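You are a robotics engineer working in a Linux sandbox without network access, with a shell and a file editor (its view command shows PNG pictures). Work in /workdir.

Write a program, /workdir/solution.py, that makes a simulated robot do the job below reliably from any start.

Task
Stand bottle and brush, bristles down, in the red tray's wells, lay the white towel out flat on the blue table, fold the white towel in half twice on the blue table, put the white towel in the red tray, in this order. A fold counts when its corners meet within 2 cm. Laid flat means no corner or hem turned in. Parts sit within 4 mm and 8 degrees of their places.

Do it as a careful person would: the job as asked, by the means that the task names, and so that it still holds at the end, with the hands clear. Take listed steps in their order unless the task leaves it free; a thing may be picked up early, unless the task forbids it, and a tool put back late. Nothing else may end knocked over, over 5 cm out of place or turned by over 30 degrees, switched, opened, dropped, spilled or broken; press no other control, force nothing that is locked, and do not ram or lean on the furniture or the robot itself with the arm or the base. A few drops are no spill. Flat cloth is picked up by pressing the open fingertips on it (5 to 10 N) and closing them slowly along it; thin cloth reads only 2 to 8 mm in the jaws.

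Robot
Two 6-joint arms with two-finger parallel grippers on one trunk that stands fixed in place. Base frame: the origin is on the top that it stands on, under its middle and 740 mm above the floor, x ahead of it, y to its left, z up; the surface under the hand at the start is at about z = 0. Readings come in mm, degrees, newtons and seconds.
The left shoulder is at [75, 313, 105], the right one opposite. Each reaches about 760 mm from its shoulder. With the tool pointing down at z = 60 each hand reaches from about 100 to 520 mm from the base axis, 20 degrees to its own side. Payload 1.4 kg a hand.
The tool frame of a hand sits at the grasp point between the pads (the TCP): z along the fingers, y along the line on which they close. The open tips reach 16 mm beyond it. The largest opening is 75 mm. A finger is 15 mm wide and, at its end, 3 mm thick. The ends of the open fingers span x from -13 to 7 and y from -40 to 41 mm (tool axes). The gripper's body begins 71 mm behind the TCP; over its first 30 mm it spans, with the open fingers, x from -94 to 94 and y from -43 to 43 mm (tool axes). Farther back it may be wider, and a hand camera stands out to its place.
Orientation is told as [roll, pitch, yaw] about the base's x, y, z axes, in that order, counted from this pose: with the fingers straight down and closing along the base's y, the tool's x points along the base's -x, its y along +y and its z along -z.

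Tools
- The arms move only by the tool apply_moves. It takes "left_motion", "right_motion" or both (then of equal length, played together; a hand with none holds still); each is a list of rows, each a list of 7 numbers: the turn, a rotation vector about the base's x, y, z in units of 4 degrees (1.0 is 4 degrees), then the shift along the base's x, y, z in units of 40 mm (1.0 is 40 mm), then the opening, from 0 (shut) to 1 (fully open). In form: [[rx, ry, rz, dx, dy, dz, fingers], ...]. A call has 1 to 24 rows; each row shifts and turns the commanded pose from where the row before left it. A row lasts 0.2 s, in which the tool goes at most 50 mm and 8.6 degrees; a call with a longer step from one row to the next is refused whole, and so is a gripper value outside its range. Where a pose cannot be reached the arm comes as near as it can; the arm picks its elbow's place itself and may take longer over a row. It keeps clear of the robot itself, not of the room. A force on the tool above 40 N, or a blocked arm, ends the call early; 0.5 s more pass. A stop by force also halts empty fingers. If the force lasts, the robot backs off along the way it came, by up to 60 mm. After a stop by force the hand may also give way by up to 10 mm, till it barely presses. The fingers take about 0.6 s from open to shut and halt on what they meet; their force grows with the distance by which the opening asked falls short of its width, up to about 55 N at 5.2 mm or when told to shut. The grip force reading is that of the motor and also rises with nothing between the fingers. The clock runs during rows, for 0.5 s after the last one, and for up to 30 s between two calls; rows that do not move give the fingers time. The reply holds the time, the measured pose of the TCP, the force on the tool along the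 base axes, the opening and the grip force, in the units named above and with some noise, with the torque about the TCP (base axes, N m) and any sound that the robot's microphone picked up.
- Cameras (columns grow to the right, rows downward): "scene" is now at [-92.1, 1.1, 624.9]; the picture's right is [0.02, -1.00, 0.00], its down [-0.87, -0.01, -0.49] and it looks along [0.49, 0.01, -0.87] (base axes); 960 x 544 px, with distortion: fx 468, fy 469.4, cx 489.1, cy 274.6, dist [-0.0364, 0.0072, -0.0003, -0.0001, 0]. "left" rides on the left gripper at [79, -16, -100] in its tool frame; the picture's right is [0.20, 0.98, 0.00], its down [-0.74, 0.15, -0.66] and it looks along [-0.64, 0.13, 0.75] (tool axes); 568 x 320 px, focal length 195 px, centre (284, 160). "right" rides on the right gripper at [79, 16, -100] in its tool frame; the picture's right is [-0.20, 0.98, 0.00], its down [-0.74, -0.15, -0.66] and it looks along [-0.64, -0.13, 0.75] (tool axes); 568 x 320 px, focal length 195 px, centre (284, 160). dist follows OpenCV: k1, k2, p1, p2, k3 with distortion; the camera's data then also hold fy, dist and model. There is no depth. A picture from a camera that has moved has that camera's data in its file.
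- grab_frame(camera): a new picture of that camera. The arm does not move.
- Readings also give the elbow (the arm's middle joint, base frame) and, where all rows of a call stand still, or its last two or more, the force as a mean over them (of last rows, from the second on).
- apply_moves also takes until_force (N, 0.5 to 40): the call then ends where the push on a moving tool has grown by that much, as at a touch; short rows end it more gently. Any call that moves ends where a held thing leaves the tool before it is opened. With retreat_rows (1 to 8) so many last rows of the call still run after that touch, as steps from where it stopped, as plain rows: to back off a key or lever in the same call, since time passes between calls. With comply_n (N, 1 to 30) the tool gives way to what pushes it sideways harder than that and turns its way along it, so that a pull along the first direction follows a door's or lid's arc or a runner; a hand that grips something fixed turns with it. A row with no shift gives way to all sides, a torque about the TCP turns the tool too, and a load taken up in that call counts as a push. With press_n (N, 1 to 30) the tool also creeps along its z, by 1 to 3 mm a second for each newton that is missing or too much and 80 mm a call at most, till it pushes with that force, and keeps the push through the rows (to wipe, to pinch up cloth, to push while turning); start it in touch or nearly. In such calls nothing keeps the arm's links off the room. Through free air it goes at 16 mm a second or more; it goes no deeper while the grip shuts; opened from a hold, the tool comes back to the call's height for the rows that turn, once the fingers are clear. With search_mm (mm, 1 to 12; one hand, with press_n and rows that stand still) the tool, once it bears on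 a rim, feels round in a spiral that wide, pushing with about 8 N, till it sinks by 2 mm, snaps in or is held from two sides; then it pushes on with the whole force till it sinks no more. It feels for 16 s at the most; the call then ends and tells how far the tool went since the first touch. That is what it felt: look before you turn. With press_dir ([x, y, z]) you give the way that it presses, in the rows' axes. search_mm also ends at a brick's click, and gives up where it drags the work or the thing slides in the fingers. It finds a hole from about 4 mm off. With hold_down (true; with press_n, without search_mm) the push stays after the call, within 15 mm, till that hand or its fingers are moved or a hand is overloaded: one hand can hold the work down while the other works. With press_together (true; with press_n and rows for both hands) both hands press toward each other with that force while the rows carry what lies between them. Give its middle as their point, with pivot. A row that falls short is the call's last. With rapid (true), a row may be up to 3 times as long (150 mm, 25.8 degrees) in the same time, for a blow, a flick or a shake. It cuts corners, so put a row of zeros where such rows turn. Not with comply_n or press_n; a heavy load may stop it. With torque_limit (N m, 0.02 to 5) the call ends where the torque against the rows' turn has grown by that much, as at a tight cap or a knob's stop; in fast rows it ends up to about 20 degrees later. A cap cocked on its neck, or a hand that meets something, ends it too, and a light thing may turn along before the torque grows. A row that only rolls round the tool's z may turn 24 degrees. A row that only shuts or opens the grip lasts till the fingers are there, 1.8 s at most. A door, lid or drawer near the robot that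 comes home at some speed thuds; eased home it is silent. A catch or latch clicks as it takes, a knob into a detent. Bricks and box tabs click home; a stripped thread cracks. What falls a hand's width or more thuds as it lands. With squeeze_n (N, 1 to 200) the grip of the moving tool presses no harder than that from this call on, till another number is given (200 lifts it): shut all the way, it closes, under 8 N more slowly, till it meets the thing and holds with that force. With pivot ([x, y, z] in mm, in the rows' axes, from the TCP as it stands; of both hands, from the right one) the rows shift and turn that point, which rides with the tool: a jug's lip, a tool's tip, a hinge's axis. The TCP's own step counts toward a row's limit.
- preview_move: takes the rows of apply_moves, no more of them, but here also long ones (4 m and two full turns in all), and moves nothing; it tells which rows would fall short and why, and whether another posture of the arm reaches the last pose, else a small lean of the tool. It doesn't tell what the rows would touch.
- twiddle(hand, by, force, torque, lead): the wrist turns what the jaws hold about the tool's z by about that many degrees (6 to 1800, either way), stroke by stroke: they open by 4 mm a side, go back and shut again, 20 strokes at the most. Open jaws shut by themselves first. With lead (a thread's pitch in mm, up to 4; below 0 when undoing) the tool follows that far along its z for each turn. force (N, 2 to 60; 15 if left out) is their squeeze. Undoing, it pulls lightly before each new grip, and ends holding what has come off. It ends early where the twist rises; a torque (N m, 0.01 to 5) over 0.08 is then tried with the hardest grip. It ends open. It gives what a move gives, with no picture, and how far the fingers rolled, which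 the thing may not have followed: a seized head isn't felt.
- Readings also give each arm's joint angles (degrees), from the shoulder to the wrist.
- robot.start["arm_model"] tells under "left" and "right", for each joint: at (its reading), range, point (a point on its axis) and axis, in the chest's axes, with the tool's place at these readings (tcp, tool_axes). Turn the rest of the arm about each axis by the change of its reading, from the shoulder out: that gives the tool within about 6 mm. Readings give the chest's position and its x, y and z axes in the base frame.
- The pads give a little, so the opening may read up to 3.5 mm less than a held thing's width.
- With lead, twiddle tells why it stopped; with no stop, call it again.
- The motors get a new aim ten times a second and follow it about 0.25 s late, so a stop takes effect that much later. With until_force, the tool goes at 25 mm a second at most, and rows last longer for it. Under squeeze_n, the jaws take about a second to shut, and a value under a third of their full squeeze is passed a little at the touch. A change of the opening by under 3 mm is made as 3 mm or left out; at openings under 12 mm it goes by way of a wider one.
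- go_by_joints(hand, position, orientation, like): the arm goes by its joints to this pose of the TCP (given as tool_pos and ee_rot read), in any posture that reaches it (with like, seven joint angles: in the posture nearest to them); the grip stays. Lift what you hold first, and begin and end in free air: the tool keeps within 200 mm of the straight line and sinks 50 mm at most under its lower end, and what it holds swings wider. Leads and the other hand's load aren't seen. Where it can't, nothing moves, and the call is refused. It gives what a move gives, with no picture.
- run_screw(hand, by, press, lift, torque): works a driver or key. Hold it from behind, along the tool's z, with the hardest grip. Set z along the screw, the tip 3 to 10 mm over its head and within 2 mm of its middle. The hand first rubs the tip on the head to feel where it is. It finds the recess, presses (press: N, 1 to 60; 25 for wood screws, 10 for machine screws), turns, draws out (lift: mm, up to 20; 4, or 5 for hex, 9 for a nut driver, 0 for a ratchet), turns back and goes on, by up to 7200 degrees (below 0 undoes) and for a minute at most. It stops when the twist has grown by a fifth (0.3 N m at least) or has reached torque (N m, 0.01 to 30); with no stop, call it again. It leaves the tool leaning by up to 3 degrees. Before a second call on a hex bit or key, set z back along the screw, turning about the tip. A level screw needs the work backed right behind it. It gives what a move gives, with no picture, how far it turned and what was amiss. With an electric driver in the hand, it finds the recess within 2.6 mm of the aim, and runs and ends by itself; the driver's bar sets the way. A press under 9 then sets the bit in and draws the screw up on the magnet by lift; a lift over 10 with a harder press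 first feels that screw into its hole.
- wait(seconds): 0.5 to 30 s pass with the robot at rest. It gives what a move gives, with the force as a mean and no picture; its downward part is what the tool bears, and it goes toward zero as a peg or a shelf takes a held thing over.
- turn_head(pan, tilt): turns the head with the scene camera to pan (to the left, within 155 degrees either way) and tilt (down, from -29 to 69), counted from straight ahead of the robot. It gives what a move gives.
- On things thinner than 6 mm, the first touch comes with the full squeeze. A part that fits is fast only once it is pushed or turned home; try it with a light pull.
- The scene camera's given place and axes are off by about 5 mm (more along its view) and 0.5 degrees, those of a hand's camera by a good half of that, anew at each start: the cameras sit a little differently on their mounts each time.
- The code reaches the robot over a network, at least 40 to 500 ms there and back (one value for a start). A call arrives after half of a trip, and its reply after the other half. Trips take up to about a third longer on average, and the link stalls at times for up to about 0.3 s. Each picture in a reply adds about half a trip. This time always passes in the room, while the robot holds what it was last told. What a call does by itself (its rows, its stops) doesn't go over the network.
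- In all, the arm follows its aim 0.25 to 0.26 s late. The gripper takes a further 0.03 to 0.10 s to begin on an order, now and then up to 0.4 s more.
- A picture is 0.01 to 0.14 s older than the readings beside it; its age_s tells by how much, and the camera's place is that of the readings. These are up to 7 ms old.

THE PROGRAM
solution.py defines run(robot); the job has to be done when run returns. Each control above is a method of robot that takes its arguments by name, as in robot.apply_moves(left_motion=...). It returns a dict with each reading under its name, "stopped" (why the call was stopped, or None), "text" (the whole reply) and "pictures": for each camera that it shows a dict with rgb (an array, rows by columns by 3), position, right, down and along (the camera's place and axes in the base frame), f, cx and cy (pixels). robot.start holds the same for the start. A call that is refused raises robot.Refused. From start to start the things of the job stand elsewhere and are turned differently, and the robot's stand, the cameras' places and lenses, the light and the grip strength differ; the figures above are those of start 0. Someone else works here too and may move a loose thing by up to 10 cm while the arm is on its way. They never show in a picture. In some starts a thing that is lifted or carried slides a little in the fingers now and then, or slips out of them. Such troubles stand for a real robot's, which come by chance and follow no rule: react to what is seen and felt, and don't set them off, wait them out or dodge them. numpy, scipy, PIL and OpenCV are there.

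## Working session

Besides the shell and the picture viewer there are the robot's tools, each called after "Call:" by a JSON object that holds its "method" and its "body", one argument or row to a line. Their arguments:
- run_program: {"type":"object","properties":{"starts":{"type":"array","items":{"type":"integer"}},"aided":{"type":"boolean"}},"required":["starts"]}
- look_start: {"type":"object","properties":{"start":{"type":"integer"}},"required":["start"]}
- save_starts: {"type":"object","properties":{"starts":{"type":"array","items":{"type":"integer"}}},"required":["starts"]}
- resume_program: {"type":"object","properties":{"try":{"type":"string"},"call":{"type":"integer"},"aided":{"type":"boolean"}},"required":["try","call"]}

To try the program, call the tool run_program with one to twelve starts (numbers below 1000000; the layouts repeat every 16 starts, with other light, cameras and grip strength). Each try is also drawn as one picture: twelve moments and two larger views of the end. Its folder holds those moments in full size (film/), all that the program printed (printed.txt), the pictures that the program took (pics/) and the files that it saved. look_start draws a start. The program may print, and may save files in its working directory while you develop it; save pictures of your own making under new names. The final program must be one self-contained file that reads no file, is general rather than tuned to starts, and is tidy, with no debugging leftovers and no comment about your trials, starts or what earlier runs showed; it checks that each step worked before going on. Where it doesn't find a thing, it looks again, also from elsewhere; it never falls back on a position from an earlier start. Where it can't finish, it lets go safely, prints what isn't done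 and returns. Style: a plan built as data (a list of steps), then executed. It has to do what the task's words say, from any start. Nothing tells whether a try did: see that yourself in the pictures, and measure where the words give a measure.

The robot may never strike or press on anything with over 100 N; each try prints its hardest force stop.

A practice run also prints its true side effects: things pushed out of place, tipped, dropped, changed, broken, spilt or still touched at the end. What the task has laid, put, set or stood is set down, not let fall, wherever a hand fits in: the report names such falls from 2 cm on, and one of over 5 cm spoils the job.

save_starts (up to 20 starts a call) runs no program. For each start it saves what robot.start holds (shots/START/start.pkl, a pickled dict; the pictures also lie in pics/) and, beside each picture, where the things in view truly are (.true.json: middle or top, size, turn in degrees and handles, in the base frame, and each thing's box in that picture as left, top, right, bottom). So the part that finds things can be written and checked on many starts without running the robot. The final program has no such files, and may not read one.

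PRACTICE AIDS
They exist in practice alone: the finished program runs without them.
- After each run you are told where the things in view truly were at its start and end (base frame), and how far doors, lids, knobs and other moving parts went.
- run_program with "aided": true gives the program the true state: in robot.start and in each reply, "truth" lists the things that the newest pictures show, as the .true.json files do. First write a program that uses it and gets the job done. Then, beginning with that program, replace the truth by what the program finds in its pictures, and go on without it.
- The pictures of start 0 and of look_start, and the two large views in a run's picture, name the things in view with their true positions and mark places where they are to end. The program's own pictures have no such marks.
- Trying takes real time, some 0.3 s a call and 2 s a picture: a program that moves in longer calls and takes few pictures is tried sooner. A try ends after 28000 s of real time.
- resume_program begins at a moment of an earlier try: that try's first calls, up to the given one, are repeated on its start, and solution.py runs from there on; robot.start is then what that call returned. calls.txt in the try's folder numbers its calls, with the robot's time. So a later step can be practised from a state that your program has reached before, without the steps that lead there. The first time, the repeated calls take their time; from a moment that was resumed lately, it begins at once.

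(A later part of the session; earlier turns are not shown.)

View /tmp/c.png

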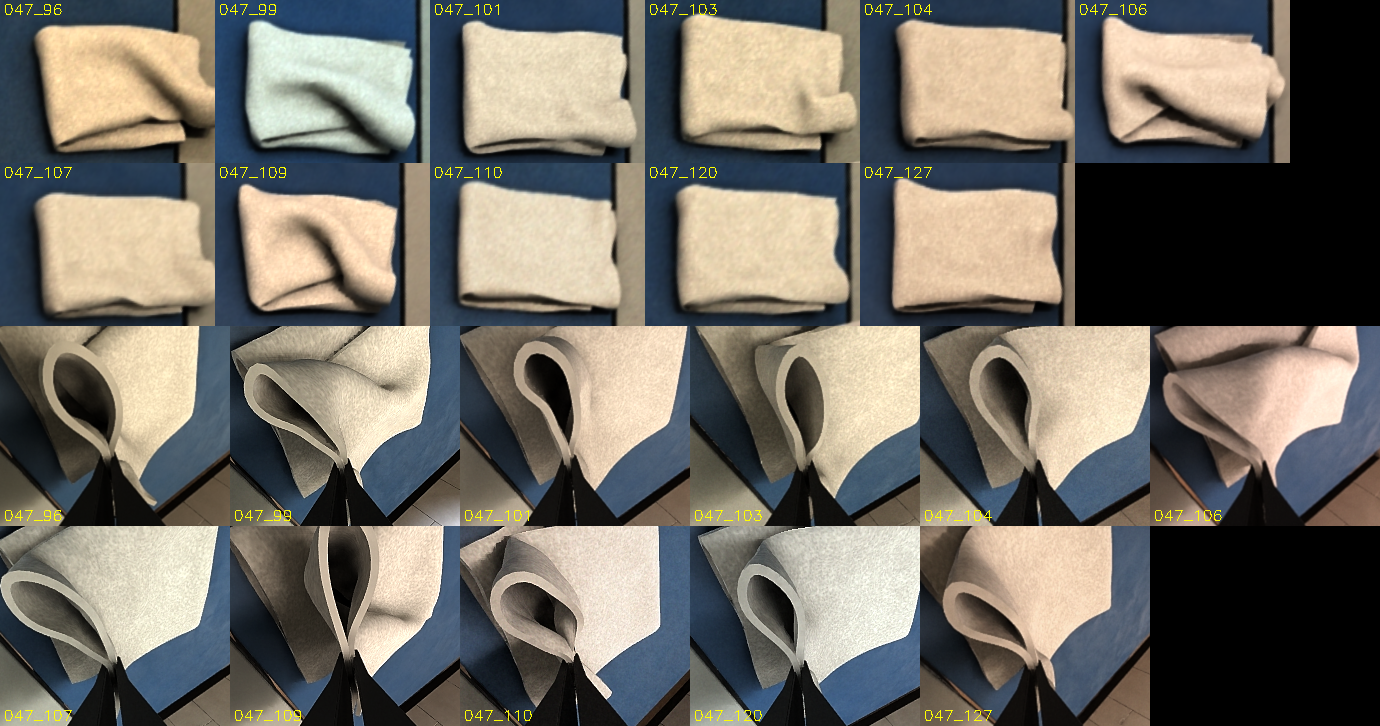

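```bash
cd /workdir && cat src/a_geom.py src/b_rig.py src/c_view.py
```

```text
from collections import namedtuple
from contextlib import suppress

import cv2
import numpy as np
from scipy.optimize import least_squares
from scipy.spatial.transform import Rotation

# All lengths are in mm and all angles in degrees, in the robot's base frame.

HANDS = ("left", "right")
UP = np.array([0.0, 0.0, 1.0])
FINGERS_DOWN = np.diag([-1.0, 1.0, -1.0])
FULL_OPENING = 75.0
BETWEEN_TIPS = np.array([-3.0, 0.0, 16.0])
ARM_FOOT = {"left": np.array([60.0, 300.0, 0.0]), "right": np.array([60.0, -300.0, 0.0])}


class Trouble(Exception):
    """A step did not go as it should."""


# ---------------------------------------------------------------- geometry

def at_height(p, z):
    return np.array([p[0], p[1], z], float)


def span(v):
    """Level length of a vector."""
    return float(np.hypot(v[0], v[1]))


def level(v):
    """Level unit vector along v."""
    return at_height(v, 0) / max(span(v), 1e-9)


def left_of(v):
    return np.array([-v[1], v[0], 0.0])


def bearing(v):
    return float(np.degrees(np.arctan2(v[1], v[0])))


def heading(angle):
    return np.array([np.cos(np.radians(angle)), np.sin(np.radians(angle)), 0.0])


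def wrapped(angle, period=360.0):
    return (angle + period / 2) % period - period / 2


def turn(vector):
    return Rotation.from_rotvec(vector, degrees=True).as_matrix()


def turn_between(start, end):
    return Rotation.from_matrix(end @ start.T).as_rotvec(degrees=True)


def facing(yaw):
    """Fingers straight down, the hand's camera looking along the bearing yaw."""
    return turn(UP * yaw) @ FINGERS_DOWN


def yaw_of(rotation):
    return bearing(rotation[:, 1]) - 90


def pointing(rotation, direction, angle):
    """The same tool, leaned so that its fingers point toward a level direction."""
    return turn(-left_of(level(direction)) * angle) @ rotation


def aligning(start, end):
    """The smallest rotation that takes one unit vector to another."""
    axis = np.cross(start, end)
    return turn(axis / max(np.linalg.norm(axis), 1e-9) * np.degrees(np.arccos(np.clip(start @ end, -1, 1))))


def joint_angles(hand, position, rotation):
    """The six joint angles for a tool pose, or None where the arm is too short."""
    upper, fore = 264.0, 252.3
    tool_x, tool_z = rotation[:, 0], rotation[:, 2]
    knuckle = position - 44.7 * tool_x - 166.0 * tool_z - ARM_FOOT[hand]
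    out = level(knuckle)
    pitch = np.arctan2(tool_z @ out, tool_z[2]) % (2 * np.pi)
    wrist = span(knuckle) - 20.0 - 74.1 * np.sin(pitch), knuckle[2] - 105.0 - 74.1 * np.cos(pitch)
    stretch = np.hypot(*wrist)
    if not 60.0 < stretch < 498.0:
        return None
    shoulder = np.arctan2(*wrist) - np.arccos((stretch**2 + upper**2 - fore**2) / (2 * stretch * upper))
    elbow = np.arccos((stretch**2 - upper**2 - fore**2) / (2 * upper * fore)) + np.radians(13.77)
    hinge = np.sin(pitch) * UP - np.cos(pitch) * out
    roll = np.arctan2(np.cross(hinge, tool_x) @ tool_z, -hinge @ tool_x)
    swing = np.arccos(np.clip(-tool_z @ left_of(out), -1, 1))
    return np.degrees([-np.arctan2(out[1], out[0]), shoulder, elbow, pitch - shoulder - elbow, swing, roll])


def reaches(hand, position, rotation):
    angles = joint_angles(hand, position, rotation)
    return angles is not None and bool(np.all(angles > [-140, -80, 5, -82, 10, -114])
                                       and np.all(angles < [165, 110, 168, 82, 170, 114]))


def leaned(hand, position, rotation, direction=None):
    """The rotation with the least lean (away from the arm's foot, unless told) that reaches, or None."""
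    direction = position - ARM_FOOT[hand] if direction is None else direction
    options = (pointing(rotation, direction, angle) for angle in range(80))
    return next((option for option in options if reaches(hand, position, option)), None)


def sag(rotation):
    """How much lower than it reads a hand hangs that has to lean this far to reach out."""
    return 0.44 * np.degrees(np.arccos(np.clip(-rotation[2, 2], -1, 1)))


def within_reach(hand, position, rotation):
    """A rotation near the wanted one with which the hand gets to a position."""
    outward = position - ARM_FOOT[hand]
    easing = turn_between(rotation, pointing(facing(bearing(outward)), outward, 25))
    for share in np.linspace(0, 1, 11):
        found = leaned(hand, position, turn(share * easing) @ rotation)
        if found is not None:
            return found
    raise Trouble(f"the {hand} hand cannot reach {np.round(position)}")



# ---------------------------------------------------------------- the robot

class Rig:
    """The robot, moved from where its readings say that it is."""

    def __init__(self, robot):
        self.robot = robot
        self.now = robot.start
        self.gap = {hand: self.opening(hand) if self.opening(hand) > 12 else 0.0 for hand in HANDS}

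    def position(self, hand):
        return np.array(self.now[hand + "_tool_pos"], float)

    def rotation(self, hand):
        return Rotation.from_euler("xyz", self.now[hand + "_ee_rot"], degrees=True).as_matrix() @ FINGERS_DOWN

    def opening(self, hand):
        return float(self.now[hand + "_opening"])

    def cut_short(self):
        return bool(self.now["stopped"]) or any("out of reach" in key for key in self.now)

    def play(self, steps, **options):
        """Run rows given per hand as (turn, shift, opening); False if they ended early."""
        rows = {hand + "_motion": [[*map(float, np.r_[np.divide(spin, 4), np.divide(shift, 40)]),
                                    float(np.clip(gap / FULL_OPENING, 0, 1))] for spin, shift, gap in own]
                for hand, own in steps.items()}
        for hand, own in steps.items():
            self.gap[hand] = own[-1][2]
        for first in range(0, len(next(iter(rows.values()))), 24):
            self.now = self.robot.apply_moves(**{key: own[first:first + 24] for key, own in rows.items()}, **options)
            if self.cut_short():
                return False
        return True

    def move(self, paths, pace=35.0, gap=None, **options):
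        """Take one or both hands through lists of (position, rotation), leaning where the reach needs it."""
        last = {hand: (self.position(hand), self.rotation(hand)) for hand in paths}
        sent = dict(last)
        steps = {hand: [] for hand in paths}
        for goals in zip(*paths.values()):
            legs = {hand: (np.asarray(p, float) - last[hand][0], turn_between(last[hand][1], r))
                    for hand, (p, r) in zip(paths, goals)}
            count = max(int(np.ceil(max(np.linalg.norm(shift) / pace, np.linalg.norm(spin) / 7.0, 1e-6)))
                        for shift, spin in legs.values())
            for _ in range(count):
                rows = {}
                for hand, (shift, spin) in legs.items():
                    p, r = last[hand] = last[hand][0] + shift / count, turn(spin / count) @ last[hand][1]
                    r = within_reach(hand, p, r)
                    rows[hand] = turn_between(sent[hand][1], r), p - sent[hand][0]
                    sent[hand] = p, r
                parts = max(int(np.linalg.norm(spin) / 8.2) + 1 for spin, _ in rows.values())
                for hand, (spin, shift) in rows.items():
                    steps[hand] += [(spin / parts, shift / parts, self.gap[hand] if gap is None else gap)] * parts
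        return self.play(steps, **options)

    def go(self, hand, position, rotation=None, **options):
        return self.move({hand: [(position, self.rotation(hand) if rotation is None else rotation)]}, **options)

    def shift(self, hands, *steps, **options):
        """Take the hands through the same steps one after the other."""
        return self.move({hand: [(self.position(hand) + way, self.rotation(hand)) for way in np.cumsum(steps, 0)]
                          for hand in hands}, **options)

    def travel(self, goals, height=185.0, gap=None):
        """Rise, swing round the arms' feet clear of all that stands, and come down at (position, rotation)."""
        paths = {}
        for hand, (position, rotation) in goals.items():
            ends = [(self.position(hand), self.rotation(hand)), (np.asarray(position, float), rotation)]
            polar = np.array([[span(p - ARM_FOOT[hand]), bearing(p - ARM_FOOT[hand]),
                               wrapped(yaw_of(r) - bearing(p - ARM_FOOT[hand])), max(p[2], height)] for p, r in ends])
            paths[hand] = [(at_height(ends[0][0], polar[0, 3]), ends[0][1])]
            for share in np.arange(1, 6) / 5:
                radius, angle, roll, z = polar[0] + share * (polar[1] - polar[0])
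                tilt = sum(weight * turn_between(facing(yaw_of(r)), r) @ facing(yaw_of(r))
                           for weight, (_, r) in zip((1 - share, share), ends))
                paths[hand].append((ARM_FOOT[hand] + radius * heading(angle) + z * UP, facing(angle + roll) @ turn(tilt)))
            paths[hand].append(ends[1])
        if not self.move(paths, pace=45, gap=gap):
            raise Trouble("an arm was stopped on its way")

    def nudge(self, shifts, pace=20.0, **options):
        """Shift the hands' commands as they are, without turning the tools."""
        count = int(max(np.linalg.norm(shift) for shift in shifts.values()) / pace) + 1
        return self.play({hand: [(0 * UP, np.divide(shift, count), self.gap[hand])] * count
                          for hand, shift in shifts.items()}, **options)

    def settle(self, goals, within=1.5):
        """Take up what the soft joints trail behind their goals."""
        for _ in range(4):
            misses = {hand: goal - self.position(hand) for hand, goal in goals.items()}
            misses = {hand: miss for hand, miss in misses.items() if np.linalg.norm(miss) > within}
            if not misses:
                break
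            self.nudge(misses)

    def fingertips(self, hand):
        return self.position(hand) + self.rotation(hand) @ BETWEEN_TIPS

    def fingers(self, hands, gap, rows=1, **options):
        return self.play({hand: [(0 * UP, 0 * UP, self.gap[hand] + (gap - self.gap[hand]) * (row + 1) / rows)
                                 for row in range(rows)] for hand in hands}, **options)

    def press(self, hands, force, rows=7):
        self.play({hand: [(0 * UP, 0 * UP, self.gap[hand])] * rows for hand in hands},
                  press_n=force, press_dir=[0, 0, -1])

    def lift_off(self, hands, rise=6.0):
        """Rise out of a press until the tools really move."""
        goals = {hand: self.position(hand)[2] + rise for hand in hands}
        for _ in range(6):
            low = {hand: UP * (goal - self.position(hand)[2] + 6) for hand, goal in goals.items()
                   if self.position(hand)[2] < goal - 1}
            if not low:
                break
            self.nudge(low)

    def withdraw(self, hands):
        """Open the fingers where they are and rise; an arm that is at a joint's end rises by its joints."""
        for hand in hands:
            self.fingers([hand], 50, rows=2, squeeze_n=200)
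            goal = self.position(hand) + 70 * UP
            if not self.go(hand, goal, pace=20) and self.position(hand)[2] < goal[2] - 35:
                rotation = within_reach(hand, goal + 50 * UP, facing(bearing(goal - ARM_FOOT[hand]))) @ FINGERS_DOWN
                with suppress(self.robot.Refused):
                    self.now = self.robot.go_by_joints(
                        hand=hand, position=(goal + 50 * UP).tolist(),
                        orientation=Rotation.from_matrix(rotation).as_euler("xyz", degrees=True).tolist())
# ---------------------------------------------------------------- pictures

class View:
    """A picture with its camera's place, its colours taken relative to the blue table's."""

    def __init__(self, picture, shift=0.0):
        self.rgb = cv2.GaussianBlur(np.asarray(picture["rgb"], np.float32), (0, 0), 0.6)
        self.origin = np.array(picture["position"], float) + shift
        self.axes = np.array([picture["right"], picture["down"], picture["along"]], float)
        self.focal = np.array([picture["f"], picture.get("fy", picture["f"])], float)
        self.centre = np.array([picture["cx"], picture["cy"]], float) - 0.5
        self.distortion = np.array(picture.get("dist", np.zeros(5)), float)

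        logs = np.log(self.rgb + 4)
        smooth = cv2.blur(logs, (7, 7)).reshape(-1, 3)
        smooth = smooth[(smooth[:, 1] > 3.6) & (smooth[:, 2] - smooth[:, 1] > -0.1)]
        blueness = smooth[:, 2] - smooth[:, 0]
        table = smooth[blueness > max(np.percentile(blueness, 95) - 0.15, 0.1)] if len(smooth) else smooth
        logs -= np.median(table, 0) if len(table) > 500 else np.float32([4.62, 4.79, 4.92])
        self.red, self.light, self.blue = logs[..., 0] - logs[..., 1], logs[..., 1], logs[..., 2] - logs[..., 1]
        self.colour = np.dstack([self.red, self.blue, 0.4 * self.light])

    def mask(self, kind):
        red, blue, light = self.red, self.blue, self.light
        if kind == "table":
            found = (abs(red - blue) < 0.2) & (abs(red + blue) < 0.25) & (light > -0.9)
        elif kind == "white":
            found = (red - blue > 0.18) & (red - blue < 0.62) & (red > 0) & (red < 0.33) & (light > -0.35)
        elif kind == "red":
            found = (red > 0.6) & (red + blue > 0.25)
        elif kind == "green":
            found = (red < -0.15) & (blue < -0.3)
        else:
            found = (red > 0.25) & (blue < -0.35) & (red + blue < 0.25)
        return found.astype(np.float32)

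    def project(self, points):
        local = (np.asarray(points, float) - self.origin) @ self.axes.T
        depth = np.maximum(local[..., 2], 1.0)
        x, y = local[..., 0] / depth, local[..., 1] / depth
        k1, k2, p1, p2, k3 = self.distortion
        r2 = np.minimum(x * x + y * y, 3.0)
        gain = 1 + r2 * (k1 + r2 * (k2 + r2 * k3))
        bent = [x * gain + 2 * p1 * x * y + p2 * (r2 + 2 * x * x), y * gain + 2 * p2 * x * y + p1 * (r2 + 2 * y * y)]
        return np.stack(bent, -1) * self.focal + self.centre

    def on_plane(self, pixels, z):
        flat = (np.asarray(pixels, float) - self.centre) / self.focal
        straight = cv2.undistortPoints(flat.reshape(-1, 1, 2), np.eye(3), self.distortion).reshape(flat.shape)
        rays = straight @ self.axes[:2] + self.axes[2]
        return self.origin + rays * (z - self.origin[2]) / np.minimum(rays[..., 2:], -1e-3)

    def shows(self, pixels, margin):
        return np.all((pixels > margin) & (pixels < np.array(self.rgb.shape[1::-1]) - margin), -1)


def sample(image, pixels):
    """Interpolated values of an image at a two-dimensional array of pixels; zero outside it."""
    pixels = np.clip(pixels, -1e4, 1e4).astype(np.float32)
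    return cv2.remap(image, pixels[..., 0], pixels[..., 1], cv2.INTER_LINEAR)


def grid(low, high, step, z):
    """Points of a level grid, x along the rows and y along the columns."""
    x, y = np.meshgrid(np.arange(low[0], high[0], step), np.arange(low[1], high[1], step))
    return np.dstack([x, y, np.full(x.shape, float(z))])
```

```bash
cd /workdir && cat src/g_parts.py src/h_towel.py
```

```text
# ---------------------------------------------------------------- bottle and brush

# Balls (x, y, z, radius) that cover the left hand with its camera, in the tool's axes.
HAND_BALLS = np.array([[x, side * y, z, radius] for side in (1, -1) for x, y, z, radius in (
    (-3, 40, 6, 11), (-8, 44, -18, 15), (-32, 44, -24, 14), (-10, 50, -52, 19), (-45, 50, -52, 19),
    (-78, 50, -58, 17), (-20, 22, -94, 24), (-70, 22, -94, 24))] + [[90, -16, -110, 26], [45, -8, -128, 22]])
SHOULDER_BALLS = np.array([[60, 300, 60, 45], [70, 300, 115, 55]])


def part_balls(part, foot):
    return np.array([[*(foot + UP * z), radius] for z, radius in ((18, 23), (45, 21), (70, 20), (part.height - 12, 13))])


def clearance(poses, obstacles, held=None):
    """The least gap between the left hand (and a part that it holds upright) and the obstacles along a path."""
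    least = 100.0
    for (start, rotation), (end, last_rotation) in zip(poses, poses[1:]):
        for share in np.linspace(0, 1, 12):
            position = start + share * (end - start)
            turned = turn(share * turn_between(rotation, last_rotation)) @ rotation
            if not reaches("left", position, pointing(turned, position - ARM_FOOT["left"], 8)) \
                    and not reaches("left", position, turned):
                return -100.0
            balls = np.c_[HAND_BALLS[:, :3] @ turned.T + position, HAND_BALLS[:, 3]]
            if held:
                balls = np.vstack([balls, part_balls(held, position - UP * held.grip_height)])
            gaps = np.linalg.norm(balls[:, None, :3] - obstacles[:, :3], axis=2) - balls[:, 3:] - obstacles[:, 3]
            least = min(least, gaps.min(initial=least))
    return least


def carrying_path(cell, part, start, rotation, part_yaw, obstacles):
    """The clearest way from a grip to just over the part's well, and its clearance."""
    goal = cell.in_tray(part.well) + UP * (part.grip_height + 38)
    yaw = yaw_of(rotation)
    if len(part.yaws) > 1:
        fitting = wrapped(bearing(cell.tray[1][:, 0]) - part_yaw, 180)
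        spins = [fitting, fitting - 180 * np.sign(fitting)]
    else:
        spins = [bearing(goal - ARM_FOOT["left"]) + side - yaw for side in (0, 35, -35, 55, -55)]
    best = -np.inf, None, None
    for spin in spins:
        end = turn(UP * spin) @ rotation
        for rise, back, aside in ((48, 0, 0), (48, 80, 0), (48, 80, 70), (48, 80, -70), (145, 80, 0)):
            lifted = start + UP * rise
            via = lifted - back * heading(yaw) + aside * heading(yaw + 90)
            over = at_height(goal, lifted[2])
            path = [(start, rotation), (start + UP * 48, rotation), (via, rotation),
                    ((via + over) / 2, turn(UP * spin / 2) @ rotation), (over, end), (goal, end)]
            gap = clearance(path + [(goal - UP * 38, end)], obstacles, part)
            merit = min(gap, 18) - (rise + back + abs(aside)) / 60 - abs(spin) / 90
            if merit > best[0]:
                best = merit, path[1:], gap
    return best[1:]


def choose_grip(cell, part, foot, part_yaw, obstacles):
    """A hand rotation that reaches the part and its well and keeps clear of the other part."""
    point = foot + UP * part.grip_height
    radial = bearing(point - ARM_FOOT["left"])
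    best = -np.inf, None
    for aside in (0, 25, -25, 50, -50):
        upright = facing(radial + aside)
        least = next((lean for lean in range(10, 60, 3)
                      if reaches("left", point + UP * 25, pointing(upright, heading(radial + aside), lean))), None)
        for lean in (max(least, 20), least) if least else ():
            rotation = pointing(upright, heading(radial + aside), lean)
            gap = min(clearance([(point - 85 * rotation[:, 2], rotation), (point, rotation)], obstacles),
                      carrying_path(cell, part, point, rotation, part_yaw, obstacles)[1])
            if min(gap, 15) > best[0]:
                best = min(gap, 15), rotation
            if gap >= 15:
                return rotation
    if best[0] < 0:
        raise Trouble(f"no hand fits to the {part.name}")
    return best[1]


def refit_part(view, part, foot, rotation):
    """The part near where it was thought to be; it may have slid or swung a little."""
    pivot = foot + rotation[:, 2] * part.grip_height
    across = view.axes[0]
    starts = [(0 * UP, 0 * UP), (0 * UP, -9 * rotation[:, 2]), (9 * across, 0 * UP), (-9 * across, 0 * UP)]
    fits = [fit_shape(view, part.shape, pivot + shift + turn(spin) @ (foot - pivot), turn(spin) @ rotation,
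                      pivot + shift, [3, 3, 5, 3, 3, 3], (6, 4, 3, 2, 1.5, 1.5)) for spin, shift in starts]
    best = max(fits, key=lambda fit: fit[2])
    best = fits[0] if fits[0][2] > best[2] - 0.06 else best
    if best[2] < 0.35:
        raise Trouble(f"the {part.name} is not where it should be")
    return best[:2]


def refit_tray(cell, view):
    """The tray as the left hand's camera sees it."""
    position, rotation = cell.tray
    fits = [fit_shape(view, TRAY, position + shift, rotation, cell.rig.position("left"), [4, 4, 4, 8, 8, 5],
                      (14, 10, 8, 6, 4, 3, 2, 1.5, 1.5)) for shift in [0 * UP, *ring(14, 0, count=5)]]
    position, rotation, confirmed = max(fits, key=lambda fit: fit[2])
    if confirmed < 0.3:
        raise Trouble("the tray is not where it was")
    return position, rotation


def settle_quarter_turn(part, sightings):
    """The last sighting's rotation, or that turned by a quarter where all the pictures together fit it better."""
    options = [turn(UP * yaw) for yaw in ((0, 90) if len(part.yaws) > 1 else (0,))]
    scores = [sum(fit_shape(view, part.shape, foot, rotation @ option, foot + rotation[:, 2] * part.grip_height,
                            [2, 2, 8, 3, 3, 3], (4, 3, 2, 1.5, 1.5))[2] for view, foot, rotation in sightings)
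              for option in options]
    NOTE('quarter', np.round(scores, 2).tolist())
    return sightings[-1][2] @ options[int(np.argmax(scores))]


def grasp_part(cell, part, foot, rotation, obstacles):
    """Take the standing part; gives its foot and rotation in the tool's axes."""
    rig = cell.rig
    for _ in range(3):
        grip = choose_grip(cell, part, foot, bearing(rotation[:, 0]), obstacles)
        rig.travel({"left": (foot + UP * part.grip_height - 85 * grip[:, 2], grip)}, gap=FULL_OPENING)
        view = cell.look("left")
        seen = find_part(view, part, cell.table, 3.0)
        if seen is None:
            raise Trouble(f"the {part.name} is no longer there")
        moved, (foot, rotation) = span(seen[0] - foot), seen[:2]
        if moved < 30:
            break
    sightings = [(view, foot, rotation)]
    for _ in range(5):
        axis, point = rotation[:, 2], foot + rotation[:, 2] * part.grip_height
        closing = rig.rotation("left")[:, 1]
        miss = rig.rotation("left").T @ (point - rig.position("left"))
        if np.all(abs(miss) < [3.5, 1.5, 4]) and abs(closing @ axis) < 0.05:
            break
        square = np.cross(np.cross(axis, closing), axis)
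        rig.go("left", point, aligning(closing, square / np.linalg.norm(square)) @ rig.rotation("left"), pace=20)
        rig.settle({"left": point}, 1.0)
        view = cell.look("left")
        foot, rotation = refit_part(view, part, foot, rotation)
        sightings.append((view, foot, rotation))
    rig.fingers(["left"], part.grip_width + 12)
    rig.fingers(["left"], 0, rows=4, squeeze_n=35)
    rig.fingers(["left"], 0, rows=3)
    if abs(rig.opening("left") - part.grip_width) > 3:
        raise Trouble(f"the {part.name} does not sit straight in the fingers")
    foot, rotation = refit_part(cell.look("left"), part, foot, settle_quarter_turn(part, sightings))
    return rig.rotation("left").T @ (foot - rig.position("left")), rig.rotation("left").T @ rotation


def seat_part(cell, part, held):
    """Lower the held part into its well, guided by the hand's camera."""
    rig, on_rim = cell.rig, False
    for attempt in range(12):
        if rig.opening("left") < part.grip_width - 4:
            raise Trouble(f"the {part.name} has slipped in the fingers")
        view, hand, tool = cell.look("left"), rig.position("left"), rig.rotation("left")
        origin, tray = refit_tray(cell, view)
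        foot, rotation = refit_part(view, part, hand + tool @ held[0], tool @ held[1])
        height = (foot - origin) @ tray[:, 2]
        if on_rim and abs(height - part.rim) < 6:
            ray = foot - view.origin
            foot = foot + ray * (part.rim - height) / (ray @ tray[:, 2])
        held = tool.T @ (foot - hand), tool.T @ rotation

        to_base = cell.tray[1] @ tray.T
        tilt = turn_between(np.eye(3), aligning(to_base @ rotation[:, 2], UP))
        twist = -wrapped(bearing(tray.T @ rotation[:, 0]), 180) if len(part.yaws) > 1 else 0.0
        spin = tilt * (np.linalg.norm(tilt) > 6) + UP * twist * (abs(twist) > 3)
        miss = to_base @ (origin + tray @ at_height(part.well, part.rim + 4) - foot)
        NOTE('seat', part.name, attempt, on_rim, round(height, 1), miss, tilt, round(twist, 1))
        if on_rim:
            rig.lift_off(["left"], 4)
        lever = to_base @ (hand - foot)
        goal = hand + miss + turn(spin) @ lever - lever
        if spin.any():
            rig.go("left", goal, turn(spin) @ tool, pace=15)
        rig.settle({"left": goal}, 0.8)
        on_rim = not spin.any() and span(miss) < (8 if on_rim else 3.5)
        if on_rim:
            heights = [rig.position("left")[2]]
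            while len(heights) < 2 or heights[-2] - heights[-1] > 2 and len(heights) < 6:
                rig.press(["left"], 5, rows=8)
                heights.append(rig.position("left")[2])
            NOTE('sunk', np.array(heights) - heights[0])
            if heights[0] - heights[-1] > part.rim - 9:
                return
    raise Trouble(f"the {part.name} does not go into its well")


def standing_in_well(cell, view, part):
    foot = cell.in_tray(part.well)
    seen, rotation, confirmed = fit_shape(view, part.shape, foot, cell.tray[1], foot, [2, 2, 2, 3, 3, 2], (3, 2, 1.5, 1.5))
    NOTE('in well', part.name, seen - foot, round(confirmed, 2))
    return confirmed > 0.4 and np.linalg.norm(seen - foot) < 8 and rotation[2, 2] > 0.99


def stand_part(cell, name):
    rig, part = cell.rig, PARTS[name]

    def locate(view):
        found = {other.name: find_part(view, other, cell.table, 0.3) for other in PARTS.values()}
        return (found, view) if found[name] else None

    found, view = cell.survey(locate, name)
    obstacles = np.vstack([SHOULDER_BALLS] + [
        part_balls(other, found[other.name][0] if found[other.name] else cell.in_tray(other.well))
        for other in PARTS.values() if other is not part])
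    held = grasp_part(cell, part, *found[name][:2], obstacles)
    part_yaw = bearing(rig.rotation("left") @ held[1][:, 0])
    path, _ = carrying_path(cell, part, rig.position("left"), rig.rotation("left"), part_yaw, obstacles)
    if not rig.move({"left": path}, pace=30):
        raise Trouble(f"the {name} was stopped on its way")
    seat_part(cell, part, held)
    cell.tray_shift = at_height(rig.position("left") - cell.in_tray(part.well), 0)
    NOTE('tray shift', cell.tray_shift)
    rig.fingers(["left"], part.grip_width + 22, rows=2, squeeze_n=200)
    rig.go("left", rig.position("left") - 85 * rig.rotation("left")[:, 2], pace=20)


def part_stands(cell, name):
    return cell.survey(lambda view: standing_in_well(cell, view, PARTS[name]), "tray")


# ---------------------------------------------------------------- seeing the towel

TOWEL_LENGTH, TOWEL_WIDTH = 420.0, 295.0


class Towel:
    """The towel's outline on the table, clockwise from above, as the scene camera sees it."""

    def __init__(self, outline):
        outline = outline[::-1] if cv2.contourArea(outline[:, :2].astype(np.float32), True) > 0 else outline
        self.outline = along_loop(outline, outline[:, :2], 1.0)[0]
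        flat = self.outline[:, :2].astype(np.float32)
        self.area = cv2.contourArea(flat)
        self.ahead = heading(wrapped(cv2.minAreaRect(flat)[2], 90))
        self.left = left_of(self.ahead)
        self.far, self.near = ({hand: self.corner(way * self.ahead + side * self.left)[0]
                                for hand, side in zip(HANDS, (1, -1))} for way in (1, -1))

    def corner(self, direction):
        """The outline's outermost point toward a direction, and the ways along the outline from it."""
        index = int(np.argmax(self.outline @ direction))
        run = lambda steps: np.take(self.outline, index + steps, 0, mode="wrap")
        return (at_height(run(0), 0), *(level(run(way * 110) - run(way * 20)) for way in (1, -1)))

    def edge(self, inside, direction):
        """Where the outline lies from a point within it toward a direction."""
        offsets = self.outline - at_height(inside, self.outline[0, 2])
        beside = (abs(offsets @ left_of(direction)) < 12) & (offsets @ direction > 0)
        if not beside.any():
            raise Trouble("the towel has not the shape that it should have")
        return at_height(inside, 0) + direction * np.median(offsets[beside] @ direction)

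    def moved(self, shift):
        return Towel(self.outline + shift)

    def lengths(self):
        """From left to right, at the near and at the far edge."""
        return np.array([span(row["left"] - row["right"]) for row in (self.near, self.far)])

    def depths(self):
        """From near to far, at the left and at the right end."""
        return np.array([span(self.far[hand] - self.near[hand]) for hand in HANDS])

    def measures(self, length, depth):
        """Whether the outline has about this size; a bulging crease looks wider than it is."""
        excess = np.r_[self.lengths() - length, self.depths() - depth]
        return bool(np.all((excess > -30) & (excess < 42)))

    def is_flat(self):
        """A turned-in corner or hem, or a ruck, shortens a side or takes from the area."""
        return (self.area > 0.957 * TOWEL_LENGTH * TOWEL_WIDTH and max(np.ptp(self.lengths()), np.ptp(self.depths())) < 20
                and 0.95 < self.depths().min() / self.lengths().max() * TOWEL_LENGTH / TOWEL_WIDTH < 1.1)


def find_towel(view, table, arms=()):
    """The largest white patch on the table; arms are points along the upper arms, which are white too."""
    white = view.mask("white") * (view.light > 0.25)
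    for point in arms:
        radius = 42 * view.focal[0] / max((point - view.origin) @ view.axes[2], 100)
        cv2.circle(white, tuple(int(pixel) for pixel in view.project(point)), int(radius), 0, -1)
    points = grid(table[0] + [40, 2], table[1] + [25, 0], 1.0, 5)
    bright = cv2.morphologyEx((sample(white, view.project(points)) > 0.5).astype(np.uint8), cv2.MORPH_OPEN, np.ones((5, 5)))
    padded = cv2.morphologyEx(np.pad(bright, 20), cv2.MORPH_CLOSE, cv2.getStructuringElement(cv2.MORPH_ELLIPSE, (17, 17)))
    patches = blobs(padded[20:-20, 20:-20], 8000)
    if not patches:
        return None
    contour = max(cv2.findContours(patches[0].astype(np.uint8), cv2.RETR_EXTERNAL, cv2.CHAIN_APPROX_NONE)[0], key=len)
    contour = cv2.approxPolyDP(contour, 1.0, True)[:, 0]
    return Towel(points[contour[:, 1], contour[:, 0]])


def survey_towel(cell, hands=HANDS):
    """The towel as it is seen with these hands parked."""
    cell.park(hands)
    arms = [point for hand in hands for point in np.linspace(ARM_FOOT[hand] + 105 * UP, cell.rig.now[hand + "_elbow"], 20)]
    return cell.survey(lambda view: find_towel(view, cell.table, arms), "towel", park=False)


def still_there(cell, towel):
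    """Make sure that the bare table does not show where the towel lay."""
    view, ways = cell.look("scene"), np.roll(towel.outline, -12, 0) - np.roll(towel.outline, 12, 0)
    inside = towel.outline[None] - 9 * np.array([left_of(level(way)) for way in ways])
    bare = sample(view.mask("table") * (1 - view.mask("white")) * (view.light > -0.35), view.project(inside))
    NOTE('still there', round(float(bare.mean()), 3))
    if bare.mean() > 0.12:
        raise Trouble("the towel has been moved")


def packet_end(cell):
    """The y, in the tray's axes, at which the white of the packet begins."""
    view, points = cell.look("scene"), grid((-60, -230), (60, -60), 2.0, 18)
    white = sample(view.mask("white"), view.project(cell.tray[0] + points @ cell.tray[1].T)) > 0.5
    white = cv2.morphologyEx(white.astype(np.uint8), cv2.MORPH_OPEN, np.ones((5, 5)))
    return points[white.mean(1) > 0.25, 0, 1].min(initial=-60)


def corner_seen(cell, hand, guess, ahead, inward):
    """The end of the far hem near a guess, as a hand sees it."""
    view, points = cell.look(hand), grid(guess - 50, guess + 50, 0.5, 4 + sag(cell.rig.rotation(hand)))
    white = view.mask("white")
    hem = sample(white, view.project(points)) * sample(view.mask("table") * (1 - white), view.project(points + 6 * ahead))
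    patches = blobs(cv2.morphologyEx((hem > 0.5).astype(np.uint8), cv2.MORPH_OPEN, np.ones((3, 3))), 150)
    if not patches:
        return guess
    corner = at_height(points[patches[0]][np.argmax(points[patches[0]] @ (ahead - inward))], 0)
    NOTE('corner', hand, guess, corner - guess)
    return corner if abs(corner - guess).max() < 45 else guess


def end_beyond_fingers(cell, across):
    """How far the cloth under the right hand's fingertips reaches beyond them."""
    view, steps = cell.look("right"), np.arange(-8, 45, 0.5)
    points = at_height(cell.rig.fingertips("right"), 8) + steps[:, None, None] * across \
        - np.arange(4, 14)[:, None] * left_of(across)
    bare = np.mean(sample(view.red - view.blue, view.project(points)) < 0.25, 1) > 0.5
    return steps[bare].min() if bare.any() else None


def seen_by_hand(cell, hand, towel, spot, least=0.72):
    """Where a spot of the towel's outline lies for a hand, and by how much that hand must turn to be true to it."""
    view, half, slack = cell.look(hand), 70, 40
    marks = view.mask("white") - view.mask("table") * (1 - view.mask("white"))
    around = grid(spot - half - slack, spot + half + slack - 0.5, 1.0, 0)
    known = np.where(over_table(around, cell.table, 4), -1, around[..., 1] < cell.table[0, 1] - 14).astype(np.float32)
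    cv2.fillPoly(known, [np.round(towel.outline[:, :2] - around[0, 0, :2]).astype(np.int32)], 1)
    window = grid((-half, -half), (half, half), 1.0, 4)
    weight = np.exp(-np.sum(window[..., :2] ** 2, 2) / 2 / 34 ** 2)
    steps = -grid((-slack, -slack), (slack + 1, slack + 1), 1.0, 0)
    seen = spot
    for _ in range(2):
        fits = []
        for twist in range(-10, 11, 2):
            points = seen + window @ turn(UP * twist).T
            patch = (sample(marks, view.project(points)) * weight).astype(np.float32)
            match = cv2.matchTemplate(known, patch, cv2.TM_CCORR) / (abs(patch).sum() + 1e-6)
            places = seen + steps @ turn(UP * twist).T
            merit = match - 3e-5 * np.sum((places - spot) ** 2, 2) - 1e-4 * twist ** 2
            best = np.unravel_index(np.argmax(merit), merit.shape)
            fits.append((merit[best], match[best], places[best], twist))
        _, agreement, seen, twist = max(fits, key=lambda fit: fit[0])
    NOTE('hand sees', hand, spot, seen - spot, twist, round(agreement, 2))
    if agreement < least:
        raise Trouble("the towel is not where it was")
    tool = at_height(cell.rig.position(hand), 0)
    return tool + turn(-UP * twist) @ (seen - tool), twist
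```

```bash
cd /workdir && cat dev/f2.py; for r in 043 044 047; do echo == $r; python3 dev/f2.py $r; done; ls runs/047_start96 | head -30; diff <(sed -n '/^def fold_across/,/^def scoop/p' src_036/i_cloth.py) <(sed -n '/^def fold_across/,/^def scoop/p' src_043/i_cloth.py)
```

```text
import sys,re,glob,ast,numpy as np
exec(open('/workdir/dev/sum.py').read().split('run=sys.argv')[0])
def vecs(l): return [np.array([float(x) for x in re.split(r'[ ,]+',m.strip())]) for m in re.findall(r'\[([^][]*)\]',l)]
for run in sys.argv[1:]:
  for d in sorted(glob.glob(f'/workdir/runs/{run}_start*'),key=lambda d:int(d.split('start')[1])):
    for n,ls in load(d):
        if n=='fold_across' and any(' over ' in l for l in ls):
            L=[c[0] for c in looks(ls)]; g=[l.split()[-1] for l in ls if ' grip ' in l]
            a,p,o,e=L[0],L[-3],L[-2],L[-1]
            hs=[vecs(l)[1] for l in ls if 'hand sees' in l]; tw=[l.split()[-2] for l in ls if 'hand sees' in l]
            print(d.split('/')[-1],g,opens(ls,'pinched'),opens(ls,'over'),'eL',I((a[3]-a[2])[:2]),'pinch c2',I(p[2]-a[2]),'c3',I(p[3]-a[3]),'c1',I((p[1]-a[1])[:2]),'| over c1',I((o[1]-a[1])[:2]),'c2',I(o[2]-o[1]),'c3',I(o[3]-o[1]),'| end c1',I((e[1]-o[1])[:2]),'c2',I(e[2]-e[1]),'c3',I(e[3]-e[1]),'tw',*tw)
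            break
== 043
043_start64 ['90'] ['4.2'] ['4.2'] eL -2,-16 pinch c2 -22,-378,78 c3 -15,-383,49 c1 3,6 | over c1 1,1 c2 -15,3,37 c3 -8,-8,22 | end c1 0,0 c2 -8,-3,20 c3 -6,-8,9 tw -2 2 2 -2
043_start65 ['90'] ['4.0'] ['4.0'] eL 6,5 pinch c2 -12,-398,67 c3 -15,-391,76 c1 4,8 | over c1 -1,3 c2 -5,-7,22 c3 -2,1,29 | end c1 1,0 c2 -1,-15,2 c3 9,-2,10 tw 2 2 4 0
043_start66 ['90'] ['4.1'] ['4.1'] eL -12,-7 pinch c2 -10,-385,62 c3 -8,-388,56 c1 5,9 | over c1 3,1 c2 -10,5,25 c3 -19,-3,27 | end c1 0,0 c2 -6,2,14 c3 -18,-7,2 tw -2 0 0 -4
043_start67 ['90'] ['4.3'] ['4.3'] eL -5,-12 pinch c2 -24,-394,80 c3 -18,-392,60 c1 4,9 | over c1 -6,1 c2 -10,-1,39 c3 -10,-10,32 | end c1 0,0 c2 -3,-9,19 c3 -7,-14,9 tw 0 -2 -4 -4
043_start69 ['90'] ['5.9'] ['5.7'] eL -10,-4 pinch c2 -19,-374,74 c3 -15,-384,51 c1 3,7 | over c1 1,0 c2 -4,10,36 c3 -10,-1,23 | end c1 0,0 c2 4,7,21 c3 -7,-3,10 tw -6 2 2 -4
043_start71 ['90'] ['3.9'] ['3.9'] eL -14,-3 pinch c2 -19,-373,71 c3 -18,-385,60 c1 3,6 | over c1 2,2 c2 -12,15,28 c3 -23,7,30 | end c1 -1,0 c2 -8,11,19 c3 -23,-3,10 tw -6 0 2 -6
043_start72 ['90'] ['4.2'] ['4.2'] eL -1,-5 pinch c2 -14,-360,69 c3 -14,-375,65 c1 2,8 | over c1 0,-3 c2 -6,16,28 c3 -6,1,34 | end c1 0,0 c2 -2,12,20 c3 -2,-8,10 tw -8 -6 -6 -8
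043_start73 ['90'] ['3.9'] ['3.9'] eL -7,-7 pinch c2 -1,-384,78 c3 3,-397,63 c1 4,8 | over c1 0,6 c2 -8,7,39 c3 -10,-10,27 | end c1 0,0 c2 2,-1,19 c3 -7,-14,9 tw 0 0 0 0
043_start75 ['90'] ['4.2'] ['4.2'] eL -9,10 pinch c2 -8,-387,57 c3 -32,-363,76 c1 2,10 | over c1 -4,4 c2 2,0,14 c3 -28,32,36 | end c1 0,0 c2 6,-1,5 c3 0,8,13 tw -2 -2 -2 -2
043_start76 ['90'] ['6.2'] ['6.0'] eL -4,-11 pinch c2 -19,-383,71 c3 -14,-388,53 c1 5,9 | over c1 5,8 c2 -17,1,31 c3 -16,-11,23 | end c1 0,0 c2 -9,-2,20 c3 -14,-12,8 tw -2 2 2 -2
043_start78 ['90'] ['4.2'] ['4.0'] eL -2,-10 pinch c2 -25,-385,45 c3 -27,-392,35 c1 2,8 | over c1 1,-1 c2 -10,9,18 c3 -15,-9,13 | end c1 0,0 c2 -6,7,18 c3 -6,-9,8 tw -4 4 2 -4
043_start79 ['90'] ['3.9'] ['3.9'] eL -3,-15 pinch c2 -22,-384,44 c3 -25,-391,20 c1 1,7 | over c1 4,7 c2 -23,4,29 c3 -22,-4,10 | end c1 0,0 c2 -20,0,16 c3 -20,-3,10 tw -4 -2 -4 -6
== 044
044_start80 ['80'] ['6.7'] ['4.2'] eL 1,-7 pinch c2 -26,-357,71 c3 -24,-376,68 c1 3,12 | over c1 3,11 c2 -28,28,47 c3 -31,7,49 | end c1 0,1 c2 -14,-1,20 c3 -9,-23,0 tw -2 2 4
044_start81 ['80'] ['7.0'] ['4.0'] eL 0,-12 pinch c2 -19,-397,69 c3 -19,-399,47 c1 3,7 | over c1 3,-6 c2 -12,-1,29 c3 -11,-11,20 | end c1 0,0 c2 -9,-4,21 c3 -10,-12,8 tw -2 2 4
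044_start82 ['80'] ['4.4'] ['4.0'] eL 1,-3 pinch c2 -6,-392,50 c3 -6,-402,34 c1 1,9 | over c1 1,9 c2 2,5,19 c3 5,-6,11 | end c1 0,0 c2 3,5,17 c3 7,-5,8 tw -2 0 2
044_start84 ['80'] ['5.9'] ['5.9'] eL 3,-12 pinch c2 -13,-389,63 c3 -13,-390,37 c1 3,8 | over c1 0,-4 c2 -1,4,25 c3 4,-1,13 | end c1 0,0 c2 2,3,20 c3 6,-1,11 tw -2 2 0
044_start85 ['80'] ['4.2'] ['4.2'] eL 4,-13 pinch c2 -18,-378,74 c3 -14,-391,47 c1 2,7 | over c1 2,-2 c2 -8,11,42 c3 3,-7,22 | end c1 0,0 c2 4,3,22 c3 6,-7,7 tw -4 2 0
044_start87 ['80'] ['6.0'] ['6.0'] eL 5,-7 pinch c2 -19,-377,75 c3 -15,-393,47 c1 2,7 | over c1 4,-11 c2 -25,18,45 c3 -6,-2,22 | end c1 0,0 c2 -9,7,21 c3 -1,-2,11 tw -4 0 0
044_start88 ['80'] ['4.0'] ['4.0'] eL 2,-14 pinch c2 -19,-378,65 c3 -16,-376,46 c1 2,8 | over c1 1,-22 c2 -8,16,29 c3 -3,7,20 | end c1 -1,1 c2 -3,14,20 c3 1,6,12 tw -8 -8 -8
044_start90 ['80'] ['4.2'] ['4.2'] eL 5,-14 pinch c2 -18,-394,85 c3 -15,-403,53 c1 3,7 | over c1 1,5 c2 -21,-3,48 c3 -12,-19,31 | end c1 0,1 c2 -12,-17,18 c3 -8,-20,2 tw 2 4 4
044_start91 ['80'] ['4.1'] ['4.1'] eL 12,-11 pinch c2 -16,-379,71 c3 -8,-390,51 c1 1,8 | over c1 1,-16 c2 -27,19,41 c3 -2,-2,27 | end c1 0,2 c2 -9,6,21 c3 5,-6,11 tw -6 0 0
044_start95 ['80'] ['3.4'] ['3.2'] eL 1,-17 pinch c2 -35,-407,31 c3 -36,-393,2 c1 3,8 | over c1 15,6 c2 -34,-4,26 c3 -26,0,12 | end c1 0,0 c2 -31,-5,19 c3 -24,0,12 tw -2 -2 -2
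== 047
047_start96 ['1'] ['4.2'] ['4.2'] eL 5,-9 pinch c2 -10,-465,12 c3 -11,-467,-14 c1 10,-25 | over c1 10,-25 c2 -10,-19,12 c3 -6,-30,0 | end c1 0,0 c2 -10,-19,12 c3 -6,-30,0 tw -2 2 2
047_start99 ['0'] ['4.0'] ['4.0'] eL -5,-13 pinch c2 -34,-381,86 c3 -32,-392,68 c1 4,9 | over c1 4,9 c2 -21,4,37 c3 -21,-15,24 | end c1 0,0 c2 -16,-5,21 c3 -19,-18,4 tw -4 -2 -2
047_start101 ['0'] ['4.1'] ['4.1'] eL -16,-7 pinch c2 -21,-395,80 c3 -21,-397,70 c1 0,6 | over c1 1,7 c2 -11,-3,23 c3 -27,-13,18 | end c1 0,0 c2 -3,-3,19 c3 -19,-16,8 tw -4 0 0
047_start103 ['0'] ['4.1'] ['4.0'] eL 5,-9 pinch c2 -22,-390,89 c3 -19,-398,69 c1 2,7 | over c1 1,-19 c2 -14,3,40 c3 -3,-15,25 | end c1 0,0 c2 4,-4,19 c3 9,-16,6 tw -4 2 0
047_start104 ['1'] ['4.3'] ['4.0'] eL -2,-5 pinch c2 -20,-381,86 c3 -26,-392,71 c1 3,8 | over c1 6,-2 c2 -8,7,28 c3 -14,-5,23 | end c1 0,0 c2 -4,6,21 c3 -8,-7,9 tw -10 -8 -6
047_start106 ['0'] ['4.2'] ['4.0'] eL -2,-9 pinch c2 -14,-392,78 c3 -19,-405,79 c1 5,9 | over c1 6,9 c2 -18,13,41 c3 -23,-22,31 | end c1 0,0 c2 -25,-9,15 c3 -32,-34,3 tw 2 2 2
047_start107 ['1'] ['6.2'] ['5.9'] eL 6,-10 pinch c2 -12,-447,10 c3 -10,-447,-13 c1 10,-6 | over c1 10,-6 c2 -12,-19,12 c3 -4,-29,0 | end c1 0,0 c2 -12,-19,12 c3 -4,-29,0 tw -6 -2 -2
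047_start109 ['1'] ['6.2'] ['6.1'] eL 11,-15 pinch c2 -20,-420,15 c3 -19,-412,-5 c1 5,11 | over c1 5,11 c2 -27,-10,17 c3 -15,-17,8 | end c1 0,0 c2 -27,-10,17 c3 -15,-17,8 tw -2 2 2
047_start110 ['0'] ['4.2'] ['4.0'] eL 0,-10 pinch c2 -21,-371,68 c3 -34,-402,46 c1 2,10 | over c1 2,2 c2 -13,4,29 c3 -15,-21,13 | end c1 0,0 c2 -3,-8,19 c3 -5,-21,5 tw -2 2 2
047_start120 ['0'] ['4.7'] ['4.3'] eL 2,-8 pinch c2 -11,-368,80 c3 -10,-393,59 c1 1,8 | over c1 3,9 c2 -28,17,54 c3 -9,-12,19 | end c1 0,0 c2 -2,0,22 c3 -1,-12,6 tw -8 -8 -8
047_start127 ['1'] ['4.5'] ['4.0'] eL 0,-17 pinch c2 -15,-401,75 c3 -11,-393,52 c1 0,9 | over c1 0,9 c2 -14,-2,44 c3 -4,-15,16 | end c1 0,0 c2 -4,-15,14 c3 0,-15,7 tw -2 -2 -4
000_scene.png
001_left.png
002_left.png
003_left.png
004_scene.png
005_scene.png
006_left.png
007_left.png
008_left.png
009_left.png
010_left.png
011_scene.png
012_scene.png
013_left.png
014_left.png
015_left.png
016_left.png
017_left.png
018_left.png
019_left.png
020_scene.png
021_scene.png
022_scene.png
023_right.png
024_scene.png
025_left.png
026_scene.png
027_scene.png
028_scene.png
029_scene.png
30c30
<         return {"right": [pose(at_height(start + share * (target - 6 * ahead - 2 * across - start), z),
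---
>         return {"right": [pose(at_height(start + share * (target - 3 * ahead - 5 * across - start), z),
46,84c46
< def stow_towel(cell):
<     """Take the packet by its crease and draw it over the rim into the tray."""
<     rig, towel, gap = cell.rig, survey_towel(cell), 54
<     inward = -towel.left
<     crease = towel.edge((sum(towel.near.values()) + sum(towel.far.values())) / 4, towel.left)
<     rotation = pointing(facing(bearing(towel.ahead)), inward, 63)
<     hover = crease - 25 * inward + 25 * UP - rotation @ (BETWEEN_TIPS + [0, gap / 2, 0])
<     rig.travel({"left": (hover, rotation)}, gap=gap)
<     rig.settle({"left": hover}, 2.5)
<     still_there(cell, towel)
<     touch_down(rig, "left", 4)
<     rig.lift_off(["left"], 2)
<     rig.nudge({"left": 22 * inward}, pace=7.5)
<     rig.press(["left"], 2, rows=4)
<     rig.nudge({"left": 15 * inward + 2 * UP}, pace=5)
<     SHOW('under', ['left'])
<     rig.play({"left": [(0 * UP, -1.2 * UP * (20 < opening < 46), opening) for opening in (*range(gap - 4, 20, -4), 14, 7, 0, 0)]})
<     rig.lift_off(["left"])
<     SHOW('crease', ['left'])
<     still_holding(rig, ["left"])
< 
<     def pose(y, z, tilt):
<         return cell.in_tray([0, y, z]) + cell.tray_shift, pointing(facing(0), heading(-90), tilt)
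< 
<     first = at_height(rig.position("left") - 30 * inward, 60), pointing(facing(0), inward, 50)
<     carry(rig, {"left": [first, pose(-250, 80, 35), pose(-210, 105, 35), pose(-130, 105, 35)]}, 14)
<     carry(rig, {"left": [pose(-35, 95, 35), pose(15, 72, 15), pose(47, 46, 0)]}, 14)
<     SHOW('stowed', ['left']); cell.look('scene')
<     rig.fingers(["left"], 40)
<     rig.shift(["left"], 90 * UP + 8 * inward, pace=15)
< 
< 
< def towel_in_tray(cell):
<     towel = survey_towel(cell)
<     outline = (towel.outline - cell.tray[0]) @ cell.tray[1]
<     NOTE('in tray', outline.min(0), outline.max(0))
<     return bool(np.all((outline[:, :2] > [-110, -172]) & (outline[:, :2] < [125, 110])))
< 
< 
---
> def scoop_crease(cell, towel, crease):
```

```bash
cd /workdir; cat dev/sum.py; cat dev/f2r.sh; ls dev; ls runs | sed 's/_start.*//' | uniq -c | tail -22 | tr '\n' ' '
```

```text
import sys,re,glob,ast,numpy as np
np.set_printoptions(suppress=True,precision=0,linewidth=200)
def I(v): return ','.join(str(int(round(x))) for x in np.ravel(v))
def load(d):
    steps=[]; 
    for l in open(d+'/notes.txt'):
        if 'STEP' in l: steps.append([l.split('STEP')[1].strip(),[]])
        elif steps: steps[-1][1].append(l)
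    return steps
def cs(l):
    m=re.search(r'(\[\[.*\]\]) top (\S+) open (\S+)',l)
    return (np.array(ast.literal_eval(m.group(1)),float),float(m.group(2)),float(m.group(3))) if m else None
def looks(ls): return [cs(l) for l in ls if ' scene' in l and cs(l)]
def spread(c): return max(np.hypot(*(a-b)[:2]) for a in c for b in c)
def opens(ls,tag): return [x for l in ls if tag in l for x in re.findall(r' o(\d\S*)',l)]
run=sys.argv[1]; want=sys.argv[2] if len(sys.argv)>2 else 'flat,f1,f2'
for d in sorted(glob.glob(f'/workdir/runs/{run}_start*'),key=lambda d:int(d.split('start')[1])):
    st=load(d); o=[d.split('start')[1].rjust(3)]
    for k,(n,ls) in enumerate(st):
        if n in('<lambda>','end') or not looks(ls): continue
        c,top,op=looks(ls)[-1]
        if 'flat' in want and n=='flatten_towel':
            ar=[l.split()[-2:] for l in ls if ' flat ' in l]
            o.append(f"{'lay' if any('laid' in l for l in ls) else 'smo' if any('slid' in l for l in ls) else '???'} {'/'.join(opens(ls,'laid'))} open{op} {ar[0][0][0] if ar else ''} top{top:.0f} nr{I(c[0,:2])} nl{I(c[3,:2])}|")
        if 'f1' in want and n=='fold_away' and any(' over ' in l for l in ls):
            L=looks(ls); ov=L[-2][0]; lean=re.findall(r'\[[^]]*\]',[l for l in ls if ' over' in l][0])[1]
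            o.append(f"F1 o{'/'.join(opens(ls,'over'))} over L{I(ov[3]-ov[2])} R{I(ov[0]-ov[1])} => L({I(c[3]-c[2])}) R({I(c[0]-c[1])}) bot L{I((c-ov)[2,:2])} R{I((c-ov)[1,:2])} lean {I(ast.literal_eval(lean)[:2])}|")
        if 'f2' in want and n=='draw_strip': o.append(f"D L({I((c[3]-c[2])[:2])}) R({I((c[0]-c[1])[:2])}) c2 {I(c[2,:2])} c1 {I(c[1,:2])}|")
        if 'f2' in want and n in('fold_across','stow_towel'):
            o.append(''.join(l.split()[1][0]+l.split()[2]+' ' for l in ls if l.split()[1] in('grip','top','beyond'))+f"{'F2' if 'fold' in n else 'ST'} o{'/'.join(opens(ls,'pinched')+opens(ls,'crease'))} c0({I((c[0]-c[1])[:2])}) c2({I((c[2]-c[1])[:2])}) c3({I((c[3]-c[1])[:2])}) S{spread(c):.0f}"+(f" c1 {I(c[1])}" if 'stow' in n else '')+'|')
    pr=open(d+'/printed.txt').read().strip().replace('\n','; ')
    print(' '.join(o),pr[:300] if 'f2' in want else '')
for d in "$@"; do echo $d; awk '/STEP fold_across/,/STEP (stow|end)/' runs/${d}_*/notes.txt | grep -E "look.*scene|beyond|CUT|pinched" | sed -n '3,$p' | cut -c8-120; done
callat.py
chk.py
dbg.py
dbg2.py
e1.py
e10.py
e11.py
e12.py
e13.py
e14.py
e15.py
e2.py
e3.py
e4.py
e5.py
e6.py
e7.py
e8.py
e9.py
f1.py
f2.py
f2hand.py
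f2pic.py
f2r.sh
fv.py
fvpic.py
kin.py
lay.py
laypic.py
lib0.py
low.py
low2.py
low3.py
mk.sh
mk2.sh
off.py
ov1.py
ov2.py
p1.py
p10.py
p2.py
p3.py
p4.py
p5.py
p6.py
p7.py
p8.py
p9.py
pr.py
pr2.py
pr3.py
pr4.py
pv.py
pv2.py
rep.sh
sag.py
seq.py
sheet.py
st.py
sum.py
tray.py
traymv.py
x.py
zoom.py
      6 024       5 025       5 026      10 027       6 028      10 029      10 030      12 031      10 032       1 035      12 036       6 037       1 038       1 039       1 040       1 041       1 042      12 043      12 044       1 045       1 046      12 047 
```

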